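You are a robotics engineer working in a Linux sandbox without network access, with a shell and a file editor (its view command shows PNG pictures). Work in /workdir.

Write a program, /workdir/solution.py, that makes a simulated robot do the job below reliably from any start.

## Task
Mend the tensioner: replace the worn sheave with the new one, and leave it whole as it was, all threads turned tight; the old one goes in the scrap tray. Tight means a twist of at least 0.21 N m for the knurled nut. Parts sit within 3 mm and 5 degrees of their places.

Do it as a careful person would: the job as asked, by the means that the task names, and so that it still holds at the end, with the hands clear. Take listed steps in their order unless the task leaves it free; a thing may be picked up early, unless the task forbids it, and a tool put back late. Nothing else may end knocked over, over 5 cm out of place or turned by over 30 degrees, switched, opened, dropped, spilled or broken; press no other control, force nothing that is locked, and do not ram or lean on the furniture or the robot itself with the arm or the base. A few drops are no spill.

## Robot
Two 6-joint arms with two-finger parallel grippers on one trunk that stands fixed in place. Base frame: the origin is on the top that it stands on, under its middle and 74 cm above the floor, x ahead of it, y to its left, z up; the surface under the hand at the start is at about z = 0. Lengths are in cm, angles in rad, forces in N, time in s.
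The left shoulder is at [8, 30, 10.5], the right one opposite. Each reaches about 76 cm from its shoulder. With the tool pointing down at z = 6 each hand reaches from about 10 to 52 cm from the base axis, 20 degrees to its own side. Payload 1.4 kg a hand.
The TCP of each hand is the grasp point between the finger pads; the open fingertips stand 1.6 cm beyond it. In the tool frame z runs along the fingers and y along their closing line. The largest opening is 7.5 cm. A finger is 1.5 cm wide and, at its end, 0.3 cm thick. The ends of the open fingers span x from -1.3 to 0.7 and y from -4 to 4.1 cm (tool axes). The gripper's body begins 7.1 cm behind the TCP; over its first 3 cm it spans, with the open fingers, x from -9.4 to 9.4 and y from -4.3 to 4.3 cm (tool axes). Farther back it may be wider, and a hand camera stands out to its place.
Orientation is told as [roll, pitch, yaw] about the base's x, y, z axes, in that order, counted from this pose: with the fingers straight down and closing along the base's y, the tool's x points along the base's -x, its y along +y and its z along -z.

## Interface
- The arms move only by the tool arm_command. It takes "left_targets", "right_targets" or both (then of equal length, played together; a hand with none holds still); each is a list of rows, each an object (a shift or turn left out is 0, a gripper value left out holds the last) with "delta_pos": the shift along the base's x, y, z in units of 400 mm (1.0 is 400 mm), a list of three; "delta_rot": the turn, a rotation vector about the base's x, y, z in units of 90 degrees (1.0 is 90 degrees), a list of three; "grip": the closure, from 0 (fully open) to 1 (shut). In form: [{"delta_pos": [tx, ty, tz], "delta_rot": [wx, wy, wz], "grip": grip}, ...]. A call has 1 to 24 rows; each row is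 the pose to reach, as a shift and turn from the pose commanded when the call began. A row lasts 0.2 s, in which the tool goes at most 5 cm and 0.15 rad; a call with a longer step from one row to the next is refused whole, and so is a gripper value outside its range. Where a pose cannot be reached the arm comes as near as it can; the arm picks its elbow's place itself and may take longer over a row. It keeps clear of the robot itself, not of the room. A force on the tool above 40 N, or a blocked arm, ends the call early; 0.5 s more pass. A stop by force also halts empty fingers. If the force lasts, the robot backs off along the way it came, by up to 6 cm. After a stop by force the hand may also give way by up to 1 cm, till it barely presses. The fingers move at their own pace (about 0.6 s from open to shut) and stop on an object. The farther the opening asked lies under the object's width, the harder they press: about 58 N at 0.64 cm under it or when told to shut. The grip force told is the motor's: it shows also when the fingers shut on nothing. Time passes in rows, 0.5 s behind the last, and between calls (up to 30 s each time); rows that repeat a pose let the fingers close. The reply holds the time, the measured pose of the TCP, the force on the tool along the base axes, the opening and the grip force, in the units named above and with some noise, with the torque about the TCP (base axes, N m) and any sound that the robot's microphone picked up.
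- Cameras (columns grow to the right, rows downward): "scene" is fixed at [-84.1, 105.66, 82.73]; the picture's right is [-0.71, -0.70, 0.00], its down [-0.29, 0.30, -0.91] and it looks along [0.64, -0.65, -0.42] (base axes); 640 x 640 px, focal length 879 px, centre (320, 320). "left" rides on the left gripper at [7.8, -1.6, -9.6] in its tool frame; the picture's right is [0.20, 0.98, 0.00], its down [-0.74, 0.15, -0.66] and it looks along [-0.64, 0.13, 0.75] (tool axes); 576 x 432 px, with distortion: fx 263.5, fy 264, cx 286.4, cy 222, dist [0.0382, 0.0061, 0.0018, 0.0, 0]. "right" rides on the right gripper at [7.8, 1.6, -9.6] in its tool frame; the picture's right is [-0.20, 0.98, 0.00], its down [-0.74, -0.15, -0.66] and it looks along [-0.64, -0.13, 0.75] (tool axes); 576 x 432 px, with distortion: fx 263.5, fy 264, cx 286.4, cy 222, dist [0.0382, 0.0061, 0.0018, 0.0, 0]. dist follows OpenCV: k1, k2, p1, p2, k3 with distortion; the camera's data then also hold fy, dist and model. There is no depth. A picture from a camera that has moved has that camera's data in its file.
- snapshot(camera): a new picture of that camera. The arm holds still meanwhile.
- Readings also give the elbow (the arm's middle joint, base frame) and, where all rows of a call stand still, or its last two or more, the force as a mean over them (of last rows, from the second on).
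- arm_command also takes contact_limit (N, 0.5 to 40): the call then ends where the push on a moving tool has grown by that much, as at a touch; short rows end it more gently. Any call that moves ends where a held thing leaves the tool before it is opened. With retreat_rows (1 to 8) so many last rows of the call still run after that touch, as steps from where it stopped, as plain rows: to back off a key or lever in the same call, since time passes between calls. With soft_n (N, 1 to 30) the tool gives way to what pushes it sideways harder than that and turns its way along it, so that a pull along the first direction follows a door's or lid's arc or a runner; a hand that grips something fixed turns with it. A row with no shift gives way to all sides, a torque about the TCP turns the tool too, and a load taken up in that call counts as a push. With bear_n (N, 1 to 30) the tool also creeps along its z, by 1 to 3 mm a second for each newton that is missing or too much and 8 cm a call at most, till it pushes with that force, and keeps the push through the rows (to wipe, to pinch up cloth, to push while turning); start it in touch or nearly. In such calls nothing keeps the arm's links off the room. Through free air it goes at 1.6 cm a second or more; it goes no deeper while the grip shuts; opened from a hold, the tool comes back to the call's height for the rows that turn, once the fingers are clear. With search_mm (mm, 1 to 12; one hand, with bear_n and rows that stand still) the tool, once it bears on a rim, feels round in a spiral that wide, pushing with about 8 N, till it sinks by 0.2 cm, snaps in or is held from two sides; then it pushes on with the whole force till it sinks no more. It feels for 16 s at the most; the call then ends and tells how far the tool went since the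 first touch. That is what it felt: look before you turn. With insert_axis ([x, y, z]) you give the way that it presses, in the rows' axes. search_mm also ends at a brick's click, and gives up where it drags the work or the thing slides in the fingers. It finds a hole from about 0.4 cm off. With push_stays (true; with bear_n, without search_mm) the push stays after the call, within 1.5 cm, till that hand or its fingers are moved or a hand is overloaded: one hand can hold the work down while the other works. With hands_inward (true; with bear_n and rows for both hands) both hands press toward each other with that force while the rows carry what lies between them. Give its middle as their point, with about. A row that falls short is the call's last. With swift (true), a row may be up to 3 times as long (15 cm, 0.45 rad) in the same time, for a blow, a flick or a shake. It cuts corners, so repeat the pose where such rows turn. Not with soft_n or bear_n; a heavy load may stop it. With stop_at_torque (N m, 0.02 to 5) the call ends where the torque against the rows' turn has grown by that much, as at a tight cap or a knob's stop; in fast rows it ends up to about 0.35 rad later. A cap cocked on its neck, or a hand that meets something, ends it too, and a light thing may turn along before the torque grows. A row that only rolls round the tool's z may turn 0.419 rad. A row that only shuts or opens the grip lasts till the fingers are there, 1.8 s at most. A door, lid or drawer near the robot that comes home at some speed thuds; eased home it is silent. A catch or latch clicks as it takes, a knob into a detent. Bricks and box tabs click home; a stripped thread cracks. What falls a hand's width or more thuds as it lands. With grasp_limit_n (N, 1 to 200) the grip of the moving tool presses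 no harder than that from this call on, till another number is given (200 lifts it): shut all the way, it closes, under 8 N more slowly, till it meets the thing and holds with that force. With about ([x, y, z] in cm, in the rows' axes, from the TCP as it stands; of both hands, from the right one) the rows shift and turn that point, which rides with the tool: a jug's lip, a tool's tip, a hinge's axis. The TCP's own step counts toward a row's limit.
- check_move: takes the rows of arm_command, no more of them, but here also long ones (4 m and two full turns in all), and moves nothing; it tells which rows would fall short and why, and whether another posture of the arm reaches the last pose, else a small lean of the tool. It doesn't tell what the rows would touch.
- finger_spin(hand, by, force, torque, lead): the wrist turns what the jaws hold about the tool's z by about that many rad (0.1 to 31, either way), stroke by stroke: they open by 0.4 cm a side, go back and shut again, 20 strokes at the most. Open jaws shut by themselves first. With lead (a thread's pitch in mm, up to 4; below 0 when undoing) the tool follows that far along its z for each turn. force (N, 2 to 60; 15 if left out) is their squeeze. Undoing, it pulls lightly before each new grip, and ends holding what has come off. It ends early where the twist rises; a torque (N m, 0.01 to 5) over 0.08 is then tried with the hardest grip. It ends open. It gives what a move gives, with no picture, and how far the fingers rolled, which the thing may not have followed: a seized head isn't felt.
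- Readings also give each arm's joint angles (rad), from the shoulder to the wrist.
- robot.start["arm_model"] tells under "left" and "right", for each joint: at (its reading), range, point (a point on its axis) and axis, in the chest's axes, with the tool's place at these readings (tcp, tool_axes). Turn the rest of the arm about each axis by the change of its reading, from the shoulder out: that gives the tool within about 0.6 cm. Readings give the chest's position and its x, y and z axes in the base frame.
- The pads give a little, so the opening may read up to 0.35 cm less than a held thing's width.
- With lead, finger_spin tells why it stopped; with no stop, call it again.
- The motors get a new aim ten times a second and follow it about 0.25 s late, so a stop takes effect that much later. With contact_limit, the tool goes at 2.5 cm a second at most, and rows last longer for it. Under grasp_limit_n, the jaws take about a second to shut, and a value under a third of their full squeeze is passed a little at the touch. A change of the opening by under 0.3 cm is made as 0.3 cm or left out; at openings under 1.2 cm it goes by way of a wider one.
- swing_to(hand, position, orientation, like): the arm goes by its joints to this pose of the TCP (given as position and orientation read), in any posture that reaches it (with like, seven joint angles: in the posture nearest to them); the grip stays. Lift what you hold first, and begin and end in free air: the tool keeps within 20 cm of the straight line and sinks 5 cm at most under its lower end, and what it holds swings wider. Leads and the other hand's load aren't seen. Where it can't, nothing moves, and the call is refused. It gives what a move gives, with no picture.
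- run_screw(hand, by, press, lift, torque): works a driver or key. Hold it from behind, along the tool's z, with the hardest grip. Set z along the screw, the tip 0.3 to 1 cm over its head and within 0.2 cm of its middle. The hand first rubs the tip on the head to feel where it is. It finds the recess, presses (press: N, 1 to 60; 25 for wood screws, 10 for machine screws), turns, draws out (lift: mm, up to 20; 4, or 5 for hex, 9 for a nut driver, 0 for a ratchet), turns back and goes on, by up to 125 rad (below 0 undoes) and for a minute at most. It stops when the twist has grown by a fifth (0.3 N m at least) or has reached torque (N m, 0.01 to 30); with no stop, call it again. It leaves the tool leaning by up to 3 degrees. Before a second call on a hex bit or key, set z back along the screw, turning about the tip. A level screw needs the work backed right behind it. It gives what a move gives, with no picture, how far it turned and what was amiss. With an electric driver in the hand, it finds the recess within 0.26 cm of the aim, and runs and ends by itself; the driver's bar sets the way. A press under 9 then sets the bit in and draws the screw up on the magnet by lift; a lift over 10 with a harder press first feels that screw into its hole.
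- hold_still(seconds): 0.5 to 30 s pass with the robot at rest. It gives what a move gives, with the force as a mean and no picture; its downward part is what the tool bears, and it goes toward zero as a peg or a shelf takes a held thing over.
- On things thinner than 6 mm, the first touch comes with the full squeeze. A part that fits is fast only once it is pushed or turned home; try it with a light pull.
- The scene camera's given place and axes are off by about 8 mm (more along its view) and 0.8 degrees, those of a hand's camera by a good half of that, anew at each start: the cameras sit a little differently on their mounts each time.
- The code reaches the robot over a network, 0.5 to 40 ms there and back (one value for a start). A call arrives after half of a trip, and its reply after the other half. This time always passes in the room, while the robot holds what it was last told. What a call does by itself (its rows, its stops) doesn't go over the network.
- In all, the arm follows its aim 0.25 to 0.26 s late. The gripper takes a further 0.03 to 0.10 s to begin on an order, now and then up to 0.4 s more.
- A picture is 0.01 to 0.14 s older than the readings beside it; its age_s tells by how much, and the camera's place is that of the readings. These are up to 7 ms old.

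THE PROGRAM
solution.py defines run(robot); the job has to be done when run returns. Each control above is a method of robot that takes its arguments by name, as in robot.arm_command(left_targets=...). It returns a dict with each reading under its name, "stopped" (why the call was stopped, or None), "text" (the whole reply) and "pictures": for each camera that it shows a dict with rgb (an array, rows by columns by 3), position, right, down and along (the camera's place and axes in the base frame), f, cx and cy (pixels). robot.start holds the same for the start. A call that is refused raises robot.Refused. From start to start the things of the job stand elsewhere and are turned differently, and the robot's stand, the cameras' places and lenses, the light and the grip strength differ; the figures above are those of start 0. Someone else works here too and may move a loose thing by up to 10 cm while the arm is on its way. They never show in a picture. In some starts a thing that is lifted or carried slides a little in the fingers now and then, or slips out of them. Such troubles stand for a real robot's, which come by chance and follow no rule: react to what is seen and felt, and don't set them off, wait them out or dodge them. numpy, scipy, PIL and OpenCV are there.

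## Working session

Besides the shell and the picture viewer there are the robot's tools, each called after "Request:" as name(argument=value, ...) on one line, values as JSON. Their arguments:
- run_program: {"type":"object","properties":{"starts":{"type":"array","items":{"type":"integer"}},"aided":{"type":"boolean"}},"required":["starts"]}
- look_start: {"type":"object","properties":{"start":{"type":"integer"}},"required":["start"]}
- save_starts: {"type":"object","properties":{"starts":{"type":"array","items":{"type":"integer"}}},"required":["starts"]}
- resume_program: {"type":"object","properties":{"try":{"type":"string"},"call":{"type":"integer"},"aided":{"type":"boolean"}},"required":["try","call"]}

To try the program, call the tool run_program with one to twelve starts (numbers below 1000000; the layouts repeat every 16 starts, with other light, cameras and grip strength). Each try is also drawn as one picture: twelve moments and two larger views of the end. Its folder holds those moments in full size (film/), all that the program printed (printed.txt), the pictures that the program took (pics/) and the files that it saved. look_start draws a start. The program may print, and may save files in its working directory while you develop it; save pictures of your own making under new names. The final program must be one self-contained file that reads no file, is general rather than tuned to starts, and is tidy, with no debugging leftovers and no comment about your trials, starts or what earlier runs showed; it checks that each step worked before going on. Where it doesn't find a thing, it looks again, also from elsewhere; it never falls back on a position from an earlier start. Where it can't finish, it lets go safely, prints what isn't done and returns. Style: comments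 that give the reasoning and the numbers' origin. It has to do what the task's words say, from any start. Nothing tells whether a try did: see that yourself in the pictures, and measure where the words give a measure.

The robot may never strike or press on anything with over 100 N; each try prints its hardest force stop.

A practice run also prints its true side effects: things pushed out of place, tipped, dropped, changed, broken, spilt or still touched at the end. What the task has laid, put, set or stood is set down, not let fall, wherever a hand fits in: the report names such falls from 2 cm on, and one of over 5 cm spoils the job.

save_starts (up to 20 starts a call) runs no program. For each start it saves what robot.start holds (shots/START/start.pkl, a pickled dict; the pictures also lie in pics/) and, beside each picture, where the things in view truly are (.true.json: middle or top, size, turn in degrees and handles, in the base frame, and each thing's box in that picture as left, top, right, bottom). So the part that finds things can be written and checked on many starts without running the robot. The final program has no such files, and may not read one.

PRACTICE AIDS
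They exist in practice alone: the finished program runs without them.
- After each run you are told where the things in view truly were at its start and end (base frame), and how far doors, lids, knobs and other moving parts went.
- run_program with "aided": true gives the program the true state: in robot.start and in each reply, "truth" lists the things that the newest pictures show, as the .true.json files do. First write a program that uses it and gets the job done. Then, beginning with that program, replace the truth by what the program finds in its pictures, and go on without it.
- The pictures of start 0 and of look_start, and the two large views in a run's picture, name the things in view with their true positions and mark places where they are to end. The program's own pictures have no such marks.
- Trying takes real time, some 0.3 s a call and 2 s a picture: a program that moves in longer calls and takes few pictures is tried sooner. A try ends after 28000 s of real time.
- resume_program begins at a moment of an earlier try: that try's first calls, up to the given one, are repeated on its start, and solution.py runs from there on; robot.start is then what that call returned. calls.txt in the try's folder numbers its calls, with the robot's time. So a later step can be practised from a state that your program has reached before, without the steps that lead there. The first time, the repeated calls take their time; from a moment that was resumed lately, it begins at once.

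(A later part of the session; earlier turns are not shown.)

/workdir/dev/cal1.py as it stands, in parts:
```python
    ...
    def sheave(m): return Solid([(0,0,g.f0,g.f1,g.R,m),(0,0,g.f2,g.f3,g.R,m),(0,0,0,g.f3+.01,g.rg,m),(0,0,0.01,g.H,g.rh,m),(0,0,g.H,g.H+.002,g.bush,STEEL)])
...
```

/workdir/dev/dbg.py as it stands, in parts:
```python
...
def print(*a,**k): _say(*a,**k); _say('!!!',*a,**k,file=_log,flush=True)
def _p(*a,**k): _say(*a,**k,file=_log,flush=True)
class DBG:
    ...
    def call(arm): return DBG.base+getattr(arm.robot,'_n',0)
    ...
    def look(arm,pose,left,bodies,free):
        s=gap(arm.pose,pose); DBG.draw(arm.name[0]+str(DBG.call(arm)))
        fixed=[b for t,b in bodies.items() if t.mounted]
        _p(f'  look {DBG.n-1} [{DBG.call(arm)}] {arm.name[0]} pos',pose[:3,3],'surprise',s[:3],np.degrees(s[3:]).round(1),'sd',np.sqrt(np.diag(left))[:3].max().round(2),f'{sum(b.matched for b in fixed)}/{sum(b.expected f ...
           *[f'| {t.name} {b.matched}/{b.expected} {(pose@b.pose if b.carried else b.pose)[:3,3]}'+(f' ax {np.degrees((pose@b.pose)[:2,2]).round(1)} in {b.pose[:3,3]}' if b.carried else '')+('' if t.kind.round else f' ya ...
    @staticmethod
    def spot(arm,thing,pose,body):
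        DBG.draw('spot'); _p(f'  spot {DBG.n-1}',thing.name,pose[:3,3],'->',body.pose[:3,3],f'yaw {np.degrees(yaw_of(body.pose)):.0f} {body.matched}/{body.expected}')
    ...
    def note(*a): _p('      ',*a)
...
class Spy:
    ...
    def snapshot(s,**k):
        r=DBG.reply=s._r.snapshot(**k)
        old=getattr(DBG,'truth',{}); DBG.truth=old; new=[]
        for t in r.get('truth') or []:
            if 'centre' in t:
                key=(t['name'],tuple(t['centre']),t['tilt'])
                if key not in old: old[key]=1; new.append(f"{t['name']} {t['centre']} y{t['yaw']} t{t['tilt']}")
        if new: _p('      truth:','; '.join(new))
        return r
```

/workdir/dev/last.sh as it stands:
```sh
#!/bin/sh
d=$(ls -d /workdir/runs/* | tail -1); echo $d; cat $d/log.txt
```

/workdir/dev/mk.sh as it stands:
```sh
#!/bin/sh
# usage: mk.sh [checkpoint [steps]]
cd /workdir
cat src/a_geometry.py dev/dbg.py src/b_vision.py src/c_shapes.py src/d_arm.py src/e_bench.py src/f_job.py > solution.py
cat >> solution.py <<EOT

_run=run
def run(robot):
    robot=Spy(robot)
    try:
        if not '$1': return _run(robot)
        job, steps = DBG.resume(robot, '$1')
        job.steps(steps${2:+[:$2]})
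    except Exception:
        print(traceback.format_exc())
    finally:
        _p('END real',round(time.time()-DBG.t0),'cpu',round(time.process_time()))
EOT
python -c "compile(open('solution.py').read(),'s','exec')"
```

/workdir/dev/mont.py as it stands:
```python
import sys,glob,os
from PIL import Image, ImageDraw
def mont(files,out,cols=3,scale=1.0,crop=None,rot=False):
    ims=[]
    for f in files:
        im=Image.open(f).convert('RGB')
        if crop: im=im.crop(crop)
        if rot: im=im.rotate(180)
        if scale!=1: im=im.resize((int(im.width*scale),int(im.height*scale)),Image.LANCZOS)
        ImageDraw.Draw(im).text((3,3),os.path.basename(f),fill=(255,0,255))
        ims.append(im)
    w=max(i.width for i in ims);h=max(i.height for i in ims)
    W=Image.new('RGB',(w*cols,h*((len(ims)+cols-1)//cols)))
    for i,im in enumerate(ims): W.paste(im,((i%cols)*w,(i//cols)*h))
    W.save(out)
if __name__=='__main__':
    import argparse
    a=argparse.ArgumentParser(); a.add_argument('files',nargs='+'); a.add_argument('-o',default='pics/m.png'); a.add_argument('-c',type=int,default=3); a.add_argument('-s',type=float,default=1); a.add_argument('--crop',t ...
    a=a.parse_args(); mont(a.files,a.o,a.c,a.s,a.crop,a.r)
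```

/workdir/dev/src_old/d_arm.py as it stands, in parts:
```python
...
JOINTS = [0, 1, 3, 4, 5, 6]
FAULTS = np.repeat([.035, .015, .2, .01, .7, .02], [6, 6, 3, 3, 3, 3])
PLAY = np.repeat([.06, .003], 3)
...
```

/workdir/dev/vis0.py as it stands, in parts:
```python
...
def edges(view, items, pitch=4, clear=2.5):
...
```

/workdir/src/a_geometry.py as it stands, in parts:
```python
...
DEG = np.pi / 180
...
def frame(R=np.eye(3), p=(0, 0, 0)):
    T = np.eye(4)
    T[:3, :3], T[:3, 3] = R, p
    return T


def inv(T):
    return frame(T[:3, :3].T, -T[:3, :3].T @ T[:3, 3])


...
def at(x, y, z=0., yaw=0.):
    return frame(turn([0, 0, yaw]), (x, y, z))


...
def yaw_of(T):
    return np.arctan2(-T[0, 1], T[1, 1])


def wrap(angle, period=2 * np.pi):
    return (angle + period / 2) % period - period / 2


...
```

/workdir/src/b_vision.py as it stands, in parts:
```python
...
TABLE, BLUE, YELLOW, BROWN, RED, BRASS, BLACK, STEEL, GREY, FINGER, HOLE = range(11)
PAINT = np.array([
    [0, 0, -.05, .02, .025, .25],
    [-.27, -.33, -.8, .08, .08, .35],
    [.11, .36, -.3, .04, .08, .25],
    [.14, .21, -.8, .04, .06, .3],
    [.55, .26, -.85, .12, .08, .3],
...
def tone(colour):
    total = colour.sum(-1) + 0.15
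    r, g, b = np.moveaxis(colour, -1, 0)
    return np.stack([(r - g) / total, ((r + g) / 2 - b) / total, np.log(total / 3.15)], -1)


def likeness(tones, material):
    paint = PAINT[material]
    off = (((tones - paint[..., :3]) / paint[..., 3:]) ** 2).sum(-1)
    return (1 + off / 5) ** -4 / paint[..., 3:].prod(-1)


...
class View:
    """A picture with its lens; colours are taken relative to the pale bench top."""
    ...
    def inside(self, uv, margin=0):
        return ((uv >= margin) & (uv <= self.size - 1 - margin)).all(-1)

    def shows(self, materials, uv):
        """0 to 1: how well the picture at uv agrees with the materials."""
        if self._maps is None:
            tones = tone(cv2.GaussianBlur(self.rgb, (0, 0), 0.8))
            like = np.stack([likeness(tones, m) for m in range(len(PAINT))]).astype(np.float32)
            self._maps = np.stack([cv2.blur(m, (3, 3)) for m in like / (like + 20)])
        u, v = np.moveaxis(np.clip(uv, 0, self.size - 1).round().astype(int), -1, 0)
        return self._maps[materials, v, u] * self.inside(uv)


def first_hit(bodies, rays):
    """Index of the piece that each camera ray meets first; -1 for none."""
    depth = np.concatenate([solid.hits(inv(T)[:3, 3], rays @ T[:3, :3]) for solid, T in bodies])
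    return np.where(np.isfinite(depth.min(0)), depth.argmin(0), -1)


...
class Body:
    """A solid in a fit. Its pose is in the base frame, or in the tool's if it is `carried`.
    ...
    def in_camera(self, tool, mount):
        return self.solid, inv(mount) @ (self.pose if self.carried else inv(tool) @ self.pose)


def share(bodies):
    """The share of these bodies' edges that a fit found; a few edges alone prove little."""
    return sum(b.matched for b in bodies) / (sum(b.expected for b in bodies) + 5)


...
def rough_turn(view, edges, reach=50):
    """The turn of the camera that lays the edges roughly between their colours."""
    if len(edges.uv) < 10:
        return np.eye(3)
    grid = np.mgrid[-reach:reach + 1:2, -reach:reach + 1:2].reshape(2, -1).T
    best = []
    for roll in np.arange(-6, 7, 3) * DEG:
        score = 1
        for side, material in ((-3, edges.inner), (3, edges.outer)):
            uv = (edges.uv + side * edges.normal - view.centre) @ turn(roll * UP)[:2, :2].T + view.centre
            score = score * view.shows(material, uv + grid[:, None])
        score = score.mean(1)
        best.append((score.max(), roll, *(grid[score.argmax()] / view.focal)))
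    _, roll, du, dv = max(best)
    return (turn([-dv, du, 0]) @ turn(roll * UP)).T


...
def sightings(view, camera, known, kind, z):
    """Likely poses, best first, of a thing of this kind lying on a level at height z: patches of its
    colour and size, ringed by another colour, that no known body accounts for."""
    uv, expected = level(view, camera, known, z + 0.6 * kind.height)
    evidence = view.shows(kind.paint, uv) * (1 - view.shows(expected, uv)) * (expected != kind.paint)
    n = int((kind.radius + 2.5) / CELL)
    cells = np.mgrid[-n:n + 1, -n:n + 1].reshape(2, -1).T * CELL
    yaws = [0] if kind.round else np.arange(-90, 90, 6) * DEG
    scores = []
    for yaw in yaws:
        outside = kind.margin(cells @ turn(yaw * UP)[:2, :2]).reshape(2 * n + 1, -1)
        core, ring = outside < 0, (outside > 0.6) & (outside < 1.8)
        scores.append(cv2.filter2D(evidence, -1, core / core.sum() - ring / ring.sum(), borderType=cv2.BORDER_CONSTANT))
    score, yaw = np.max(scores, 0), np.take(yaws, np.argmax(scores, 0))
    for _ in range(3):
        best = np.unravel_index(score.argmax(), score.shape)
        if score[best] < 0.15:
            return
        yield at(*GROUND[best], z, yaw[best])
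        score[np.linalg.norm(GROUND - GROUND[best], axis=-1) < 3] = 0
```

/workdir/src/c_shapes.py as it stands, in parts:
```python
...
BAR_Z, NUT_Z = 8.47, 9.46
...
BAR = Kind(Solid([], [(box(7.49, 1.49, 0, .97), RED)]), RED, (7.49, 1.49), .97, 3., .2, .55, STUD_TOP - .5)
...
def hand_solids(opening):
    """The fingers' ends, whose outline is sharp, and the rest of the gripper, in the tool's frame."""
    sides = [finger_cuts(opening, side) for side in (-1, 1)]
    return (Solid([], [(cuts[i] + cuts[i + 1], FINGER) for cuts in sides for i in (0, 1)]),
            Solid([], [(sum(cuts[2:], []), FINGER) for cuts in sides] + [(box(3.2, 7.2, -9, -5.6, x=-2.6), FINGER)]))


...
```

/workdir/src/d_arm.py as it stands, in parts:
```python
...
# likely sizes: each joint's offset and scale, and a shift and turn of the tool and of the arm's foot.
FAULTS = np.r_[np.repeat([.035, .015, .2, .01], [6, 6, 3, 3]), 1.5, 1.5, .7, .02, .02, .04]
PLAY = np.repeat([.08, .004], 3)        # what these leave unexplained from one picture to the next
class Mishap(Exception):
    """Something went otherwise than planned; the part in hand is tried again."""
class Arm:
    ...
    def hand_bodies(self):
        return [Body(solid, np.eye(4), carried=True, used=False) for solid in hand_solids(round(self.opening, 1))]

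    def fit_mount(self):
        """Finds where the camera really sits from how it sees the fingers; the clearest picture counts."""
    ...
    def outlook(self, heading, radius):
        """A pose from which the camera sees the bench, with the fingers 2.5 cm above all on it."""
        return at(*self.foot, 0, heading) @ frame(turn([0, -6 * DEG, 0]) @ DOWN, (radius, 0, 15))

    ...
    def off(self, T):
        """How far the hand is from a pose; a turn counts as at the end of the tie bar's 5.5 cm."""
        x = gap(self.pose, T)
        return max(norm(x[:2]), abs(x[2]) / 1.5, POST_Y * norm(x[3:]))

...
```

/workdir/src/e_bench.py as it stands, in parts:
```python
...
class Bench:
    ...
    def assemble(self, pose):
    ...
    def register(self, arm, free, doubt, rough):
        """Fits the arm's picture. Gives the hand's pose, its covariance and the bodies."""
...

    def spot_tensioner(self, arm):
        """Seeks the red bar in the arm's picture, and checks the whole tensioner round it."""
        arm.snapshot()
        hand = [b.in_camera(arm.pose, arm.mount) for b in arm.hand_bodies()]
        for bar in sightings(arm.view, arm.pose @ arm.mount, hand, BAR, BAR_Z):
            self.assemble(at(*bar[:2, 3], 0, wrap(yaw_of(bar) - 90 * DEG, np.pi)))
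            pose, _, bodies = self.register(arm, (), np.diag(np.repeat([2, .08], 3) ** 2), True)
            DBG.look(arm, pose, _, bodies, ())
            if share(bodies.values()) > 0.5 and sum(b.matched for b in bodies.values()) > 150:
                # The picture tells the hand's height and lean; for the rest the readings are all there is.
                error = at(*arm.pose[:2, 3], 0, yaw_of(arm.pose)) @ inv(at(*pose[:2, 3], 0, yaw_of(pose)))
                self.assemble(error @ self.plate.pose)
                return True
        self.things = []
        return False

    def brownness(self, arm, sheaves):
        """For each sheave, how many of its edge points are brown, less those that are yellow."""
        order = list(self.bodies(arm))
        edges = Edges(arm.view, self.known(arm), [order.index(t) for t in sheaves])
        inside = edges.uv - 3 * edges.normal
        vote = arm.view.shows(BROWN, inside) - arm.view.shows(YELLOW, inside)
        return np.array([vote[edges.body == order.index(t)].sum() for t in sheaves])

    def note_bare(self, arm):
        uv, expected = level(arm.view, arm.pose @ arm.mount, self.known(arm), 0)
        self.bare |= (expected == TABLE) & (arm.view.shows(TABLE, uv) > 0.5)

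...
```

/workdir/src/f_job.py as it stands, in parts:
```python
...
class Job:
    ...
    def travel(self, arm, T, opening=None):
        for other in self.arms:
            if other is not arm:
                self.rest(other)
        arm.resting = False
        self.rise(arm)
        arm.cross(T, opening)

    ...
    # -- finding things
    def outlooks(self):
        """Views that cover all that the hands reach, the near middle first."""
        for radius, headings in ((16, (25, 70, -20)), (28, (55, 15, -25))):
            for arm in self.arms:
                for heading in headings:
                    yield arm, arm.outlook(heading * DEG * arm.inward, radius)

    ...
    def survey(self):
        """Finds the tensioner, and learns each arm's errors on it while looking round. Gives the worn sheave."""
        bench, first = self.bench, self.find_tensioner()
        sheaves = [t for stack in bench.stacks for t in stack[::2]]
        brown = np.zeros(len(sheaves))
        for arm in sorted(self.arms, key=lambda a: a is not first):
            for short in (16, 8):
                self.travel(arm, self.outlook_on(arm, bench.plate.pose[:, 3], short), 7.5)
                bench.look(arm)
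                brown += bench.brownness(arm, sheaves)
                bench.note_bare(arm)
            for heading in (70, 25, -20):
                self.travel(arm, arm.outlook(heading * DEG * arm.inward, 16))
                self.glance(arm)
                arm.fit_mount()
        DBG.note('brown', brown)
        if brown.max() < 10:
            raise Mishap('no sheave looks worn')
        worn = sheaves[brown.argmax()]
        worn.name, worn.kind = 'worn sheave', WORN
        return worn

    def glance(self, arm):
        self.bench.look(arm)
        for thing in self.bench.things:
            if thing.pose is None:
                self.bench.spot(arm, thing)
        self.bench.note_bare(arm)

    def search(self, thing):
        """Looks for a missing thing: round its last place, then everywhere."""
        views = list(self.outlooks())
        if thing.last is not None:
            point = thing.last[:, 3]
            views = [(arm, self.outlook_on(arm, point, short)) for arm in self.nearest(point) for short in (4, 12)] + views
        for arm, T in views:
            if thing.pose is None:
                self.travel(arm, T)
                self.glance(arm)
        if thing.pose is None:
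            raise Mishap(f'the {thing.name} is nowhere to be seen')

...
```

```bash
cd /workdir; dev/last.sh | cut -c1-250; ls runs/022_start0/fit
```

```text
/workdir/runs/022_start0
   [2] t=1.2 l pos [39.63 29.57 13.69] spin 1 lag [ 0.   -0.05 -0.01] [ 0.  -0.3 -0.1] F [-10.2   0.5  -4.6] w 7.49 0.2   
   [3] t=3.6 l pos [26.09 39.3  15.03] spin 0 lag [0.14 0.02 0.03] [0.  0.2 0.1] F [ 3.3 -0.3  0.4] w 7.49 0.0   
   [4] t=4.7 r pos [ 39.62 -29.66  13.7 ] spin -1 lag [ 0.02 -0.05  0.  ] [-0.  -0.3  0. ] F [-1.4 -0.3 -1.4] w 7.49 0.1   
   [5] t=7.5 r pos [ 20.55 -23.21  15.1 ] spin 0 lag [0.04 0.05 0.1 ] [ 0.4  0.1 -0.1] F [ 2.3 -0.1  1.2] w 7.49 0.1   
      truth: sheave [25.5, 10.5, 3.0] y-90.0 t0; sheave [25.5, -0.5, 3.0] y-90.0 t0; sheave [25.5, 10.5, 6.3] y-90.0 t0; shaft spacer [25.5, 10.5, 8.0] y-90.0 t0; sheave [23.2, 32.9, 1.2] y83.0 t0; shaft spacer [25.5, -0.5, 8.0] y-90.0 t0; tie bar [2
  look 0 [6] r pos [ 20.97 -27.18  15.1 ] surprise [ 0.41 -4.04 -0.02] [ 1.7 -1.7  4.2] sd 0.1 170/195
   [7] t=10.0 r pos [18.95 -9.66 14.98] spin 0 lag [-0.11 -0.24 -0.02] [-0.2  0.1 -0.3] F [-0.2 -1.8 -1.8] w 7.49 0.0   
  look 1 [8] r pos [19.71 -9.22 14.88] surprise [ 0.73  0.38 -0.16] [ 1.6 -0.8 -0.2] sd 0.05 274/293
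   [9] t=11.9 r pos [23.3  -2.71 15.03] spin 0 lag [-0.04 -0.05  0.03] [ 0.2 -0.1 -0. ] F [-2.  -2.6 -2. ] w 7.49 0.0   
  look 2 [10] r pos [23.8  -2.94 15.01] surprise [ 0.48 -0.27 -0.07] [0.  0.2 0.1] sd 0.02 364/380
   [11] t=14.5 r pos [ 11.7  -15.03  14.94] spin 1 lag [ 0.22  0.02 -0.06] [0.  0.1 0. ] F [ 2.2 -1.9 -1.9] w 7.49 0.0   
  look 3 [12] r pos [ 11.41 -14.69  15.  ] surprise [-0.26  0.25  0.  ] [-0.1  0.   0.2] sd 0.1 156/178
  spot 4 new sheave [26.5 30.   0. ] -> [27.19 31.98  0.  ] yaw 0 6/6
  spot 5 new sheave [27.5 33.   0. ] -> [27.5 33.   0. ] yaw -0 0/0
  spot 6 new sheave [26. 27.  0.] -> [26.71 26.85  0.  ] yaw 2 2/18
  spot 7 scrap tray [26.  48.5  0. ] -> [26.  48.5  0. ] yaw 84 0/0
  spot 8 scrap tray [43.5 49.5  0. ] -> [43.5 49.5  0. ] yaw 72 0/0
  spot 9 scrap tray [48.5 25.5  0. ] -> [48.5 25.5  0. ] yaw 78 0/0
   [13] t=17.7 r pos [ 20.33 -23.26  14.91] spin 0 lag [-0.24 -0.04 -0.07] [-0.3  0.2  0.2] F [-2.   0.1 -1.1] w 7.49 0.0   
  look 10 [14] r pos [ 20.28 -23.06  15.02] surprise [-0.08  0.19  0.06] [ 0.5 -0.1  0.3] sd 0.09 145/171
  spot 11 new sheave [51.5 -6.5  0. ] -> [54.43 -5.88  0.  ] yaw -0 6/47
  spot 12 new sheave [ 53. -17.   0.] -> [ 56.   -16.32   0.  ] yaw -1 9/49
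  spot 13 new sheave [54.5 -7.5  0. ] -> [55.68 -8.64  0.  ] yaw 1 14/47
  spot 14 scrap tray [49.5 37.   0. ] -> [49.5 37.   0. ] yaw -84 0/11
  spot 15 scrap tray [49.5 40.   0. ] -> [49.5 40.   0. ] yaw -84 0/7
  spot 16 scrap tray [52.5 40.5  0. ] -> [52.5 40.5  0. ] yaw 30 0/1
   [15] t=20.9 r pos [ 20.88 -35.28  14.99] spin 0 lag [-0.21  0.22 -0.  ] [0.  0.3 0.3] F [-3.9  0.4 -4.3] w 7.49 0.0   
      truth: repair clipboard [58.0, -43.0, 0.6] y-99.0 t0
  look 17 [16] r pos [ 20.89 -35.26  15.  ] surprise [0. 0. 0.] [0. 0. 0.] sd 0.24 0/0
  spot 18 new sheave [ 51.5 -15.    0. ] -> [ 51.5 -15.   -0. ] yaw -0 0/37
  spot 19 new sheave [ 54.5 -15.    0. ] -> [ 56.16 -14.54   0.  ] yaw -0 6/34
  spot 20 new sheave [ 52.5 -12.    0. ] -> [ 54.84 -11.68   0.  ] yaw -1 8/18
   [17] t=22.7 r pos [ 25.71 -38.88  14.94] spin 0 lag [-0.29  0.42 -0.06] [0.2 0.2 0.4] F [-2.8  2.  -1. ] w 7.49 0.0   
   [18] t=25.9 l pos [17.27 16.58 15.05] spin 0 lag [-0.1   0.21  0.05] [-0.2 -0.2 -0.3] F [-0.6  1.8 -0.6] w 7.49 0.0   
  look 21 [19] l pos [19.81 15.68 15.11] surprise [ 2.62 -0.9   0.05] [-1.2 -2.  -4.4] sd 0.06 255/305
   [20] t=27.7 l pos [22.36 10.48 15.01] spin 0 lag [-0.16  0.24  0.01] [ 0.1 -0.  -0.3] F [-0.5  2.  -1.7] w 7.49 0.0   
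  look 22 [21] l pos [22.23 10.43 15.  ] surprise [-0.09 -0.04 -0.01] [ 0.   0.1 -0.2] sd 0.03 307/358
   [22] t=30.0 l pos [11.54 14.71 15.06] spin 0 lag [ 0.09 -0.21  0.06] [-0.3  0.1 -0. ] F [-3.1  1.  -2.4] w 7.49 0.1   
  look 23 [23] l pos [11.48 15.06 14.94] surprise [ 0.01  0.31 -0.12] [ 0.6 -0.2 -0.1] sd 0.08 194/233
  spot 24 new sheave [53.  4.  0.] -> [55.09  3.78  0.  ] yaw 6 11/34
  spot 25 new sheave [51.   6.5  0. ] -> [51.28  6.27  0.  ] yaw -0 4/49
  spot 26 new sheave [52.5  1.   0. ] -> [52.42 -0.28  0.  ] yaw -0 8/19
  spot 27 scrap tray [ 37.  -24.5   0. ] -> [ 37.  -24.5   0. ] yaw -12 0/13
  spot 28 scrap tray [ 23.5 -40.    0. ] -> [ 23.5 -40.    0. ] yaw -78 0/0
  spot 29 scrap tray [ 40.5 -47.5   0. ] -> [ 40.5 -47.5   0. ] yaw -72 0/0
   [24] t=33.1 l pos [20.58 23.24 14.98] spin 0 lag [ 0.08 -0.04 -0.02] [-0.1 -0.4 -0. ] F [ 0.8 -1.1  0.4] w 7.49 0.1   
  look 30 [25] l pos [20.65 23.06 15.04] surprise [ 0.08 -0.17  0.07] [-0.2 -0.2 -0.3] sd 0.07 220/259
  spot 31 new sheave [27. 32.  0.] -> [27.44 32.19  0.  ] yaw 2 71/89
  spot 32 scrap tray [ 51.  -39.5   0. ] -> [ 51.  -39.5   0. ] yaw -24 0/0
  spot 33 scrap tray [ 53. -37.   0.] -> [ 53. -37.   0.] yaw -42 0/0
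  spot 34 scrap tray [ 50.  -42.5   0. ] -> [ 50.  -42.5   0. ] yaw -24 0/0
   [26] t=36.1 l pos [21.   35.46 14.99] spin 0 lag [ 0.01 -0.04 -0.  ] [ 0.2 -0.2 -0. ] F [0.6 0.1 0.3] w 7.49 0.1   
  look 35 [27] l pos [20.98 35.5  14.95] surprise [0. 0. 0.] [0. 0. 0.] sd 0.22 0/0
       brown [-6.01 29.87 -7.98 -7.9 ]
   [28] t=37.9 l pos [25.66 39.22 15.09] spin 0 lag [-0.29 -0.1   0.09] [-0.2  0.2 -0.3] F [-0.2 -1.2 -1. ] w 7.49 0.0   
   [29] t=40.5 r pos [ 20.57 -23.07  15.1 ] spin 0 lag [0.12 0.12 0.09] [ 0.2 -0.   0. ] F [ 1.1 -1.1  0. ] w 7.49 0.0   
  look 36 [30] r pos [ 20.61 -23.05  15.14] surprise [0.01 0.   0.03] [ 0.2  0.  -0.2] sd 0.08 170/207
  spot 37 scrap tray [50.  36.5  0. ] -> [50.  36.5  0. ] yaw -78 0/12
  spot 38 scrap tray [50.  39.5  0. ] -> [50.  39.5  0. ] yaw -78 0/9
  spot 39 scrap tray [50.  33.5  0. ] -> [50.2  33.56  0.  ] yaw -75 0/11
   [31] t=43.4 r pos [ 11.37 -15.14  14.92] spin 0 lag [-0.01 -0.18 -0.09] [-0.3  0.2 -0.1] F [ 0.5 -1.6 -2. ] w 7.49 0.0   
  look 40 [32] r pos [ 11.33 -15.07  14.93] surprise [-0.07  0.03 -0.02] [-0.   0.   0.1] sd 0.07 163/203
  spot 41 scrap tray [26.  48.5  0. ] -> [26.  48.5  0. ] yaw 84 0/0
  spot 42 scrap tray [43.5 49.5  0. ] -> [43.5 49.5  0. ] yaw 72 0/0
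  spot 43 scrap tray [48. 24.  0.] -> [48. 24.  0.] yaw 78 0/0
   [33] t=47.7 r pos [ 21.08 -35.33  14.96] spin 0 lag [-0.08  0.15 -0.02] [-0.1  0.2  0.3] F [0.3 0.3 0.8] w 7.49 0.1   
  look 44 [34] r pos [ 21.1  -35.34  14.97] surprise [0. 0. 0.] [0. 0. 0.] sd 0.2 0/0
   [35] t=49.5 r pos [ 25.83 -39.08  14.86] spin 0 lag [-0.16  0.23 -0.14] [0.4 0.3 0.5] F [ 0.   0.2 -0.2] w 7.49 0.0   
   [36] t=52.0 l pos [20.46 23.13 15.09] spin 0 lag [-0.1  -0.04  0.1 ] [-0.4  0.2 -0.3] F [ 0.1  1.5 -2.4] w 7.49 0.2   
  look 45 [37] l pos [20.44 23.07 15.12] surprise [ 0.02 -0.02  0.02] [-0.1  0.   0.1] sd 0.07 221/267
  spot 46 scrap tray [ 51. -40.   0.] -> [ 51. -40.   0.] yaw -18 0/0
  spot 47 scrap tray [ 53. -37.   0.] -> [ 53. -37.   0.] yaw -42 0/0
  spot 48 scrap tray [ 49.  -42.5   0. ] -> [ 49.  -42.5   0. ] yaw -30 0/0
   [38] t=54.9 l pos [11.55 15.15 14.89] spin 0 lag [ 0.02  0.28 -0.11] [0.2 0.3 0.2] F [2.8 0.  1.4] w 7.49 0.1   
  look 49 [39] l pos [11.5  15.26 14.86] surprise [ 0.04  0.07 -0.01] [0.  0.  0.3] sd 0.07 205/247
  spot 50 scrap tray [ 36.5 -24.    0. ] -> [ 36.5 -24.    0. ] yaw -12 0/14
  spot 51 scrap tray [ 24. -40.   0.] -> [ 24. -40.   0.] yaw -78 0/0
  spot 52 scrap tray [ 41.5 -48.5   0. ] -> [ 41.5 -48.5   0. ] yaw -72 0/0
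   [40] t=59.3 l pos [21.01 35.6  15.01] spin -1 lag [ 0.01 -0.03  0.04] [ 0.3 -0.1 -0.1] F [ 0.6 -0.2  0.3] w 7.49 0.1   
  look 53 [41] l pos [21.01 35.58 15.  ] surprise [0. 0. 0.] [0. 0. 0.] sd 0.17 0/0
   [42] t=61.0 l pos [25.69 39.02 14.83] spin 0 lag [-0.25 -0.3  -0.16] [-0.1  0.2 -0.5] F [-3.7 -4.3 -5.3] w 7.49 0.0   
   [43] t=64.7 r pos [21.86 -7.03 14.99] spin -1 lag [-0.07 -0.13 -0.01] [-0.1 -0.1 -0.4] F [-1.6 -1.5 -1.8] w 7.49 0.0   
  look 54 [44] r pos [21.91 -7.04 15.02] surprise [ 0.03 -0.02 -0.02] [ 0.  -0.1 -0.1] sd 0.03 307/334
  spot 55 scrap tray [47. 35.  0.] -> [47. 35.  0.] yaw -30 0/17
  spot 56 scrap tray [49.5 48.5  0. ] -> [49.5 48.5  0. ] yaw 84 0/0
  spot 57 scrap tray [48. 38.  0.] -> [48. 38.  0.] yaw -0 0/11
   [45] t=67.8 r pos [ 33.   -22.68  15.03] spin 0 lag [-0.14  0.14  0.04] [-0.3  0.   0.1] F [-3.9 -1.  -2.2] w 7.49 0.1   
  look 58 [46] r pos [ 32.92 -22.68  15.09] surprise [-0.06 -0.06  0.04] [-0.1 -0.1 -0. ] sd 0.09 68/76
   [47] t=70.8 r pos [ 31.34 -41.79  14.99] spin 0 lag [-0.07  0.15 -0.  ] [0.  0.  0.3] F [-2.1  0.5 -2.3] w 7.49 0.1   
  look 59 [48] r pos [ 31.34 -41.75  15.01] surprise [0. 0. 0.] [0. 0. 0.] sd 0.2 0/0
   [49] t=72.4 r pos [ 26.07 -39.3   14.91] spin 0 lag [ 0.15  0.03 -0.09] [ 0.1  0.  -0.1] F [ 1.9 -0.6  2. ] w 7.49 0.1   
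   [50] t=76.2 l pos [22.19  7.14 14.96] spin 0 lag [-0.    0.24 -0.04] [ 0.2 -0.1  0.7] F [-0.3  2.  -1.2] w 7.49 0.2   
  look 60 [51] l pos [22.13  7.14 14.95] surprise [ 0.01 -0.02 -0.01] [-0.1 -0.1  0. ] sd 0.03 378/430
  spot 61 scrap tray [ 50. -48.   0.] -> [ 50. -48.   0.] yaw -78 0/0
  spot 62 scrap tray [ 50.5 -43.    0. ] -> [ 50.5 -43.    0. ] yaw 78 0/0
  spot 63 scrap tray [ 48. -41.   0.] -> [ 48. -41.   0.] yaw -0 0/0
   [52] t=79.3 l pos [33.03 22.71 14.88] spin 0 lag [-0.05 -0.12 -0.11] [ 0.2 -0.1 -0.1] F [ 0.6 -0.9  0.7] w 7.49 0.1   
  look 64 [53] l pos [32.93 22.65 14.88] surprise [-0.07 -0.11 -0.01] [-0.2  0.1 -0.1] sd 0.06 108/116
   [54] t=82.2 l pos [31.28 41.85 15.04] spin 0 lag [-0.06 -0.08  0.05] [ 0.1 -0.2 -0.1] F [-0.5 -1.  -0.3] w 7.49 0.1   
  look 65 [55] l pos [31.31 41.91 15.04] surprise [0. 0. 0.] [0. 0. 0.] sd 0.18 0/0
!!! Given up: the scrap tray is nowhere to be seen. Not done: find the tensioner; mend it.
END real 44 cpu 12
000_r6.jpg
001_r8.jpg
002_r10.jpg
003_r12.jpg
004_spot.jpg
005_spot.jpg
006_spot.jpg
007_spot.jpg
008_spot.jpg
009_spot.jpg
010_r14.jpg
011_spot.jpg
012_spot.jpg
013_spot.jpg
014_spot.jpg
015_spot.jpg
016_spot.jpg
017_r16.jpg
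018_spot.jpg
019_spot.jpg
020_spot.jpg
021_l19.jpg
022_l21.jpg
023_l23.jpg
024_spot.jpg
025_spot.jpg
026_spot.jpg
027_spot.jpg
028_spot.jpg
029_spot.jpg
030_l25.jpg
031_spot.jpg
032_spot.jpg
033_spot.jpg
034_spot.jpg
035_l27.jpg
036_r30.jpg
037_spot.jpg
038_spot.jpg
039_spot.jpg
040_r32.jpg
041_spot.jpg
042_spot.jpg
043_spot.jpg
044_r34.jpg
045_l37.jpg
046_spot.jpg
047_spot.jpg
048_spot.jpg
049_l39.jpg
050_spot.jpg
051_spot.jpg
052_spot.jpg
053_l41.jpg
054_r44.jpg
055_spot.jpg
056_spot.jpg
057_spot.jpg
058_r46.jpg
059_r48.jpg
060_l51.jpg
061_spot.jpg
062_spot.jpg
063_spot.jpg
064_l53.jpg
065_l55.jpg
```

```bash
cd /workdir && f=runs/022_start0/fit; python dev/mont.py $f/000_r6.jpg $f/001_r8.jpg $f/002_r10.jpg $f/003_r12.jpg $f/010_r14.jpg $f/017_r16.jpg $f/021_l19.jpg $f/022_l21.jpg $f/031_spot.jpg -c 3 -s 0.75 -o pics/m.png
```

```text
(no output)
```

View /workdir/pics/m.png

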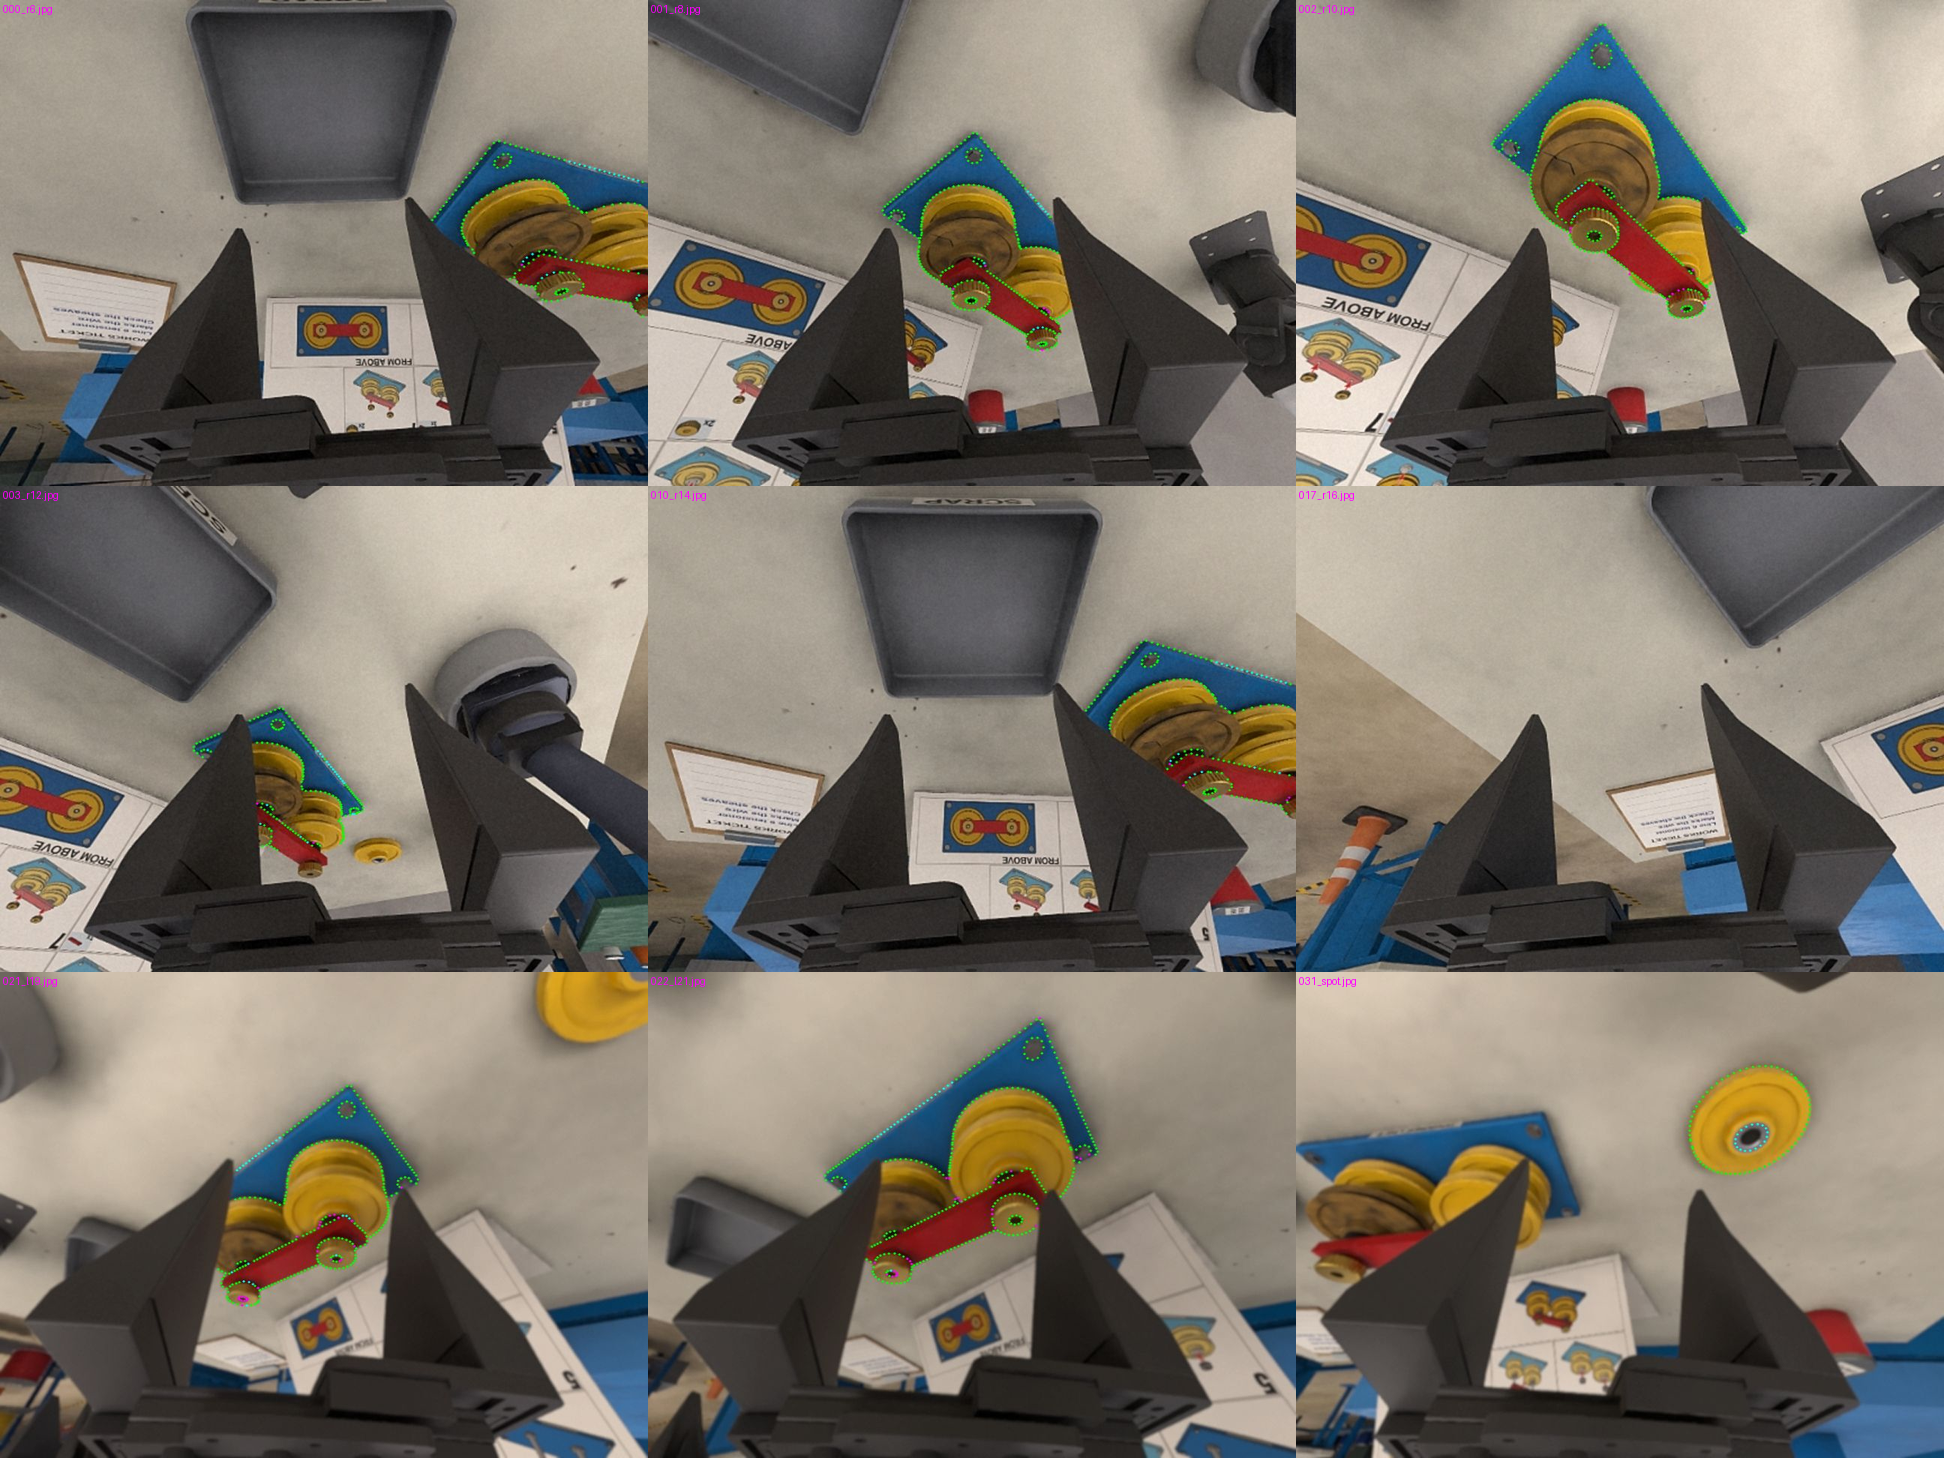

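```bash
cd /workdir && ls runs/022_start0/pics | head -12; cat runs/022_start0/pics/006_right.json; python - <<'EOF'
import re
p='/workdir/src/e_bench.py'
s=open(p).read()
a=s.index('    def spot_tensioner'); b=s.index('    def brownness')
s=s[:a]+'''    def spot_tensioner(self, arm):
        """Seeks the red bar in a new picture and fits the whole tensioner round it. Gives the hand's
        position in the tensioner's frame."""
        arm.snapshot()
        hand = [b.in_camera(arm.pose, arm.mount) for b in arm.hand_bodies()]
        yaw = yaw_of(self.plate.pose) if self.things else 0     # its two ends are alike
        for bar in sightings(arm.view, arm.pose @ arm.mount, hand, BAR, BAR_Z):
            self.assemble(at(*bar[:2, 3], 0, yaw + wrap(yaw_of(bar) - 90 * DEG - yaw, np.pi)))
            pose, _, bodies = self.register(arm, (), np.diag(np.repeat([2, .08], 3) ** 2), True)
            DBG.look(arm, pose, _, bodies, ())
            if share(bodies.values()) > 0.6 and sum(b.matched for b in bodies.values()) > 150:
                return (inv(self.plate.pose) @ pose)[:2, 3]
            self.assemble(at(0, 0, 0, yaw))
        return None

    def anchor(self, seen, read):
        """Places the tensioner by the two hands' positions, which the motors tell far better than their angles."""
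        yaw = np.arctan2(*(read[1] - read[0])[::-1]) - np.arctan2(*(seen[1] - seen[0])[::-1])
        self.assemble(at(*np.mean(read, 0), 0, yaw) @ at(*-np.mean(seen, 0)))

'''+s[b:]
open(p,'w').write(s)
p='/workdir/src/f_job.py'
s=open(p).read()
a=s.index('    def outlooks'); b=s.index("        DBG.note('brown'")
s=s[:a]+'''    def outlooks(self, arm):
        """Views that cover all that a hand reaches, the middle of the bench first."""
        return [arm.outlook(heading * DEG * arm.inward, radius)
                for heading, radius in ((42, 16), (72, 16), (0, 16), (-40, 16), (-20, 28), (20, 28), (55, 28))]

    def outlook_on(self, arm, point, short):
        """A view from `short` cm before a point."""
        heading = np.clip(arm.heading(point) * arm.inward, -80 * DEG, 72 * DEG) * arm.inward     # short of the mast
        return arm.outlook(heading, np.clip(arm.radius(point) - short, 16, 33))

    def find_tensioner(self, arm):
        """Gives the hand's position as seen from the tensioner, and as read."""
        for T in self.outlooks(arm):
            self.travel(arm, T, 7.5)
            seen = self.bench.spot_tensioner(arm)
            arm.fit_mount()
            if seen is not None:
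                return seen, arm.read[:2, 3]
        raise Mishap('the tensioner is nowhere to be seen')

    def survey(self):
        """Finds the tensioner, and learns each arm's errors on it while looking round. Gives the worn sheave."""
        bench = self.bench
        bench.anchor(*zip(*[self.find_tensioner(arm) for arm in self.arms]))
        sheaves = [t for stack in bench.stacks for t in stack[::2]]
        brown = np.zeros(len(sheaves))
        for arm in self.arms[::-1]:
            for T in [self.outlook_on(arm, bench.plate.pose[:, 3], short) for short in (16, 8)] + self.outlooks(arm)[:3]:
                self.travel(arm, T)
                self.glance(arm)
                brown += bench.brownness(arm, sheaves)
'''+s[b:]
s=s.replace('''        views = list(self.outlooks())
''','''        views = [(arm, T) for arm in self.arms for T in self.outlooks(arm)]
''')
open(p,'w').write(s)
p='/workdir/src/d_arm.py'
s=open(p).read()
s=s.replace("FAULTS = np.r_[np.repeat([.035, .015, .2, .01], [6, 6, 3, 3]), 1.5, 1.5, .7, .02, .02, .04]","FAULTS = np.repeat([.035, .015, .2, .01, .7, .02], [6, 6, 3, 3, 3, 3])")
open(p,'w').write(s)
p='/workdir/dev/dbg.py'
s=open(p).read()
s=s.replace("""        fixed=[b for t,b in bodies.items() if t.mounted]
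        _p(f'  look""","""        fixed=[b for t,b in bodies.items() if t.mounted]
        K={id(v):k for k,v in globals().items() if isinstance(v,Kind)}
        with open('looks.pkl','ab') as f: pickle.dump(dict(n=DBG.n-1,call=DBG.call(arm),arm=arm.name,pose=pose,prior=arm.pose,doubt=arm.doubt,read=arm.read,joints=arm.joints,mount=arm.mount,opening=arm.opening,truth=DBG.reply.get('truth'),
            things=[dict(name=t.name,kind=K[id(t.kind)],before=t.pose,pose=b.pose,held=b.carried,mounted=t.mounted,spread=b.spread,matched=b.matched,expected=b.expected) for t,b in bodies.items()]),f)
        _p(f'  look""")
open(p,'w').write(s)
EOF
cat > dev/off.py <<'EOF'
import pickle,glob,sys,os,json
_cwd=os.getcwd(); os.chdir('/tmp')
exec(''.join(open('/workdir/'+f).read() for f in ['src/a_geometry.py','dev/dbg.py','src/b_vision.py','src/c_shapes.py','src/d_arm.py','src/e_bench.py','src/f_job.py']))
os.chdir(_cwd); print=_say
def picture(run,call,side):
    b=f'{run}/pics/{call:03d}_{side}'; d=json.load(open(b+'.json')); d['rgb']=cv2.imread(b+'.png')[:,:,::-1]; return d
def looks(run):
    out=[]
    with open(run+'/looks.pkl','rb') as f:
        while True:
            try: out.append(pickle.load(f))
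            except EOFError: return out
def view_of(run,L): return View(picture(run,L['call'],L['arm']))
def bodies_of(L,key='pose'):
    return [Body(globals()[t['kind']].solid,t[key],t['held'],t['spread'],t['mounted'] or t['spread'] is not None) for t in L['things']]+[Body(s,np.eye(4),True,used=False) for s in hand_solids(round(L['opening'],1))]
EOF
python - <<'EOF'
exec(open('/workdir/dev/off.py').read())
v=View(picture('/workdir/runs/022_start0',14,'right')); t=tone(v.rgb)
for n,(x,y) in dict(floor=(290,110),floor2=(230,60),wall=(290,175),rim=(180,30),finger=(180,280),table=(60,100),leaf=(260,320)).items(): print(n,t[y-3:y+4,x-3:x+4].mean((0,1)).round(3).tolist())
EOF
```

```text
000_left.json
000_left.png
000_right.json
000_right.png
000_scene.json
000_scene.png
006_right.json
006_right.png
008_right.json
008_right.png
010_right.json
010_right.png
{"position": [11.9, -25.41, 23.88], "right": [-0.2297, 0.9728, 0.0304], "down": [0.6711, 0.1357, 0.729], "along": [0.705, 0.1877, -0.684], "f": 263.5, "cx": 286.4, "cy": 222.0, "fy": 264.0, "dist": [0.0382, 0.0061, 0.0018, 0.0, 0], "model": "radial", "age_s": 0.11}Traceback (most recent call last):
  File "<stdin>", line 2, in <module>
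  File "<string>", line 6, in picture
FileNotFoundError: [Errno 2] No such file or directory: '/workdir/runs/022_start0/pics/014_right.json'
```

```bash
cd /workdir && ls runs/022_start0/pics | tr '\n' ' '; head -20 runs/022_start0/calls.txt; ls runs/020_start0/pics | wc -l
```

```text
000_left.json 000_left.png 000_right.json 000_right.png 000_scene.json 000_scene.png 006_right.json 006_right.png 008_right.json 008_right.png 010_right.json 010_right.png 013_right.json 013_right.png 015_right.json 015_right.png 018_right.json 018_right.png 022_left.json 022_left.png 024_left.json 024_left.png 026_left.json 026_left.png 029_left.json 029_left.png 031_left.json 031_left.png 035_right.json 035_right.png 037_right.json 037_right.png 040_right.json 040_right.png 043_left.json 043_left.png 046_left.json 046_left.png 048_left.json 048_left.png 052_right.json 052_right.png 055_right.json 055_right.png 057_right.json 057_right.png 061_left.json 061_left.png 063_left.json 063_left.png 066_left.json 066_left.png 1 1.2 s arm_command
2 3.6 s arm_command
3 4.7 s arm_command
4 7.5 s arm_command
5 7.5 s snapshot
6 10.0 s arm_command
7 10.0 s snapshot
8 11.9 s arm_command
9 11.9 s snapshot
10 14.5 s arm_command
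11 14.6 s snapshot
12 17.7 s arm_command
13 17.7 s snapshot
14 20.9 s arm_command
15 20.9 s snapshot
16 22.7 s arm_command
17 25.9 s arm_command
18 25.9 s snapshot
19 27.7 s arm_command
20 27.7 s snapshot
150
```

```bash
cd /workdir && python - <<'EOF'
p='/workdir/dev/dbg.py'
s=open(p).read()
s=s.replace("r=DBG.reply=s._r.snapshot(**k)","r=DBG.reply=s._r.snapshot(**k); DBG.shots=getattr(DBG,'shots',0)+1")
s=s.replace("dict(n=DBG.n-1,call=","dict(n=DBG.n-1,shot=DBG.shots-1,call=")
open(p,'w').write(s)
p='/workdir/dev/off.py'
s=open(p).read()
s=s.replace("""def picture(run,call,side):
    b=f'{run}/pics/{call:03d}_{side}';""","""@lru_cache(None)
def shots(run): return sorted((f[:-4] for f in glob.glob(run+'/pics/*.png') if not os.path.basename(f).startswith('000')),key=lambda f:int(os.path.basename(f).split('_')[0]))
def picture(run,shot):
    b=shots(run)[shot];""").replace("picture(run,L['call'],L['arm'])","picture(run,L['shot'])")
open(p,'w').write(s)
EOF
python - <<'EOF'
exec(open('/workdir/dev/off.py').read())
v=View(picture('/workdir/runs/022_start0',4)); t=tone(v.rgb)
for n,(x,y) in dict(floor=(290,110),floor2=(230,60),wall=(290,175),rim=(180,30),finger=(180,280),table=(60,100),leaf=(260,320)).items(): print(n,t[y-3:y+4,x-3:x+4].mean((0,1)).round(3).tolist())
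EOF
```

```text
floor [-0.014000000432133675, -0.0430000014603138, -0.45100000500679016]
floor2 [-0.013000000268220901, -0.041999999433755875, -0.6259999871253967]
wall [-0.013000000268220901, -0.0430000014603138, -0.7319999933242798]
rim [-0.01600000075995922, -0.04399999976158142, -1.0729999542236328]
finger [0.004999999888241291, -0.006000000052154064, -1.1369999647140503]
table [-0.0010000000474974513, 0.0, 0.013000000268220901]
leaf [-0.020999999716877937, -0.0430000014603138, -0.125]
```

```bash
cd /workdir && python - <<'EOF'
p='/workdir/src/b_vision.py'
s=open(p).read()
a=s.index('    def shows('); b=s.index('def first_hit')
s=s[:a]+'''    def shows(self, materials, uv, rivals):
        """0 to 1: how surely the picture at uv shows the materials, and not their rivals or anything else."""
        if self._maps is None:
            tones = tone(cv2.GaussianBlur(self.rgb, (0, 0), 1))
            self._maps = np.stack([likeness(tones, m) for m in range(len(PAINT))]).astype(np.float32)
        u, v = np.moveaxis(np.clip(uv, 0, self.size - 1).round().astype(int), -1, 0)
        like = self._maps[materials, v, u]
        return like / (like + self._maps[rivals, v, u] + 10) * self.inside(uv)


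'''+s[b:]
s=s.replace('''        for side, material in ((-3, edges.inner), (3, edges.outer)):''','''        for side, material, rival in ((-3, edges.inner, edges.outer), (3, edges.outer, edges.inner)):''')
s=s.replace("score * view.shows(material, uv + grid[:, None])","score * view.shows(material, uv + grid[:, None], rival)")
s=s.replace("evidence = view.shows(kind.paint, uv) * (1 - view.shows(expected, uv)) * (expected != kind.paint)","evidence = view.shows(kind.paint, uv, expected) * (expected != kind.paint)")
open(p,'w').write(s)
p='/workdir/src/e_bench.py'
s=open(p).read()
s=s.replace("arm.view.shows(BROWN, inside) - arm.view.shows(YELLOW, inside)","arm.view.shows(BROWN, inside, YELLOW) - arm.view.shows(YELLOW, inside, BROWN)")
s=s.replace("arm.view.shows(TABLE, uv)","arm.view.shows(TABLE, uv, GREY)")
open(p,'w').write(s)
EOF
dev/mk.sh
```

```text
(no output)
```

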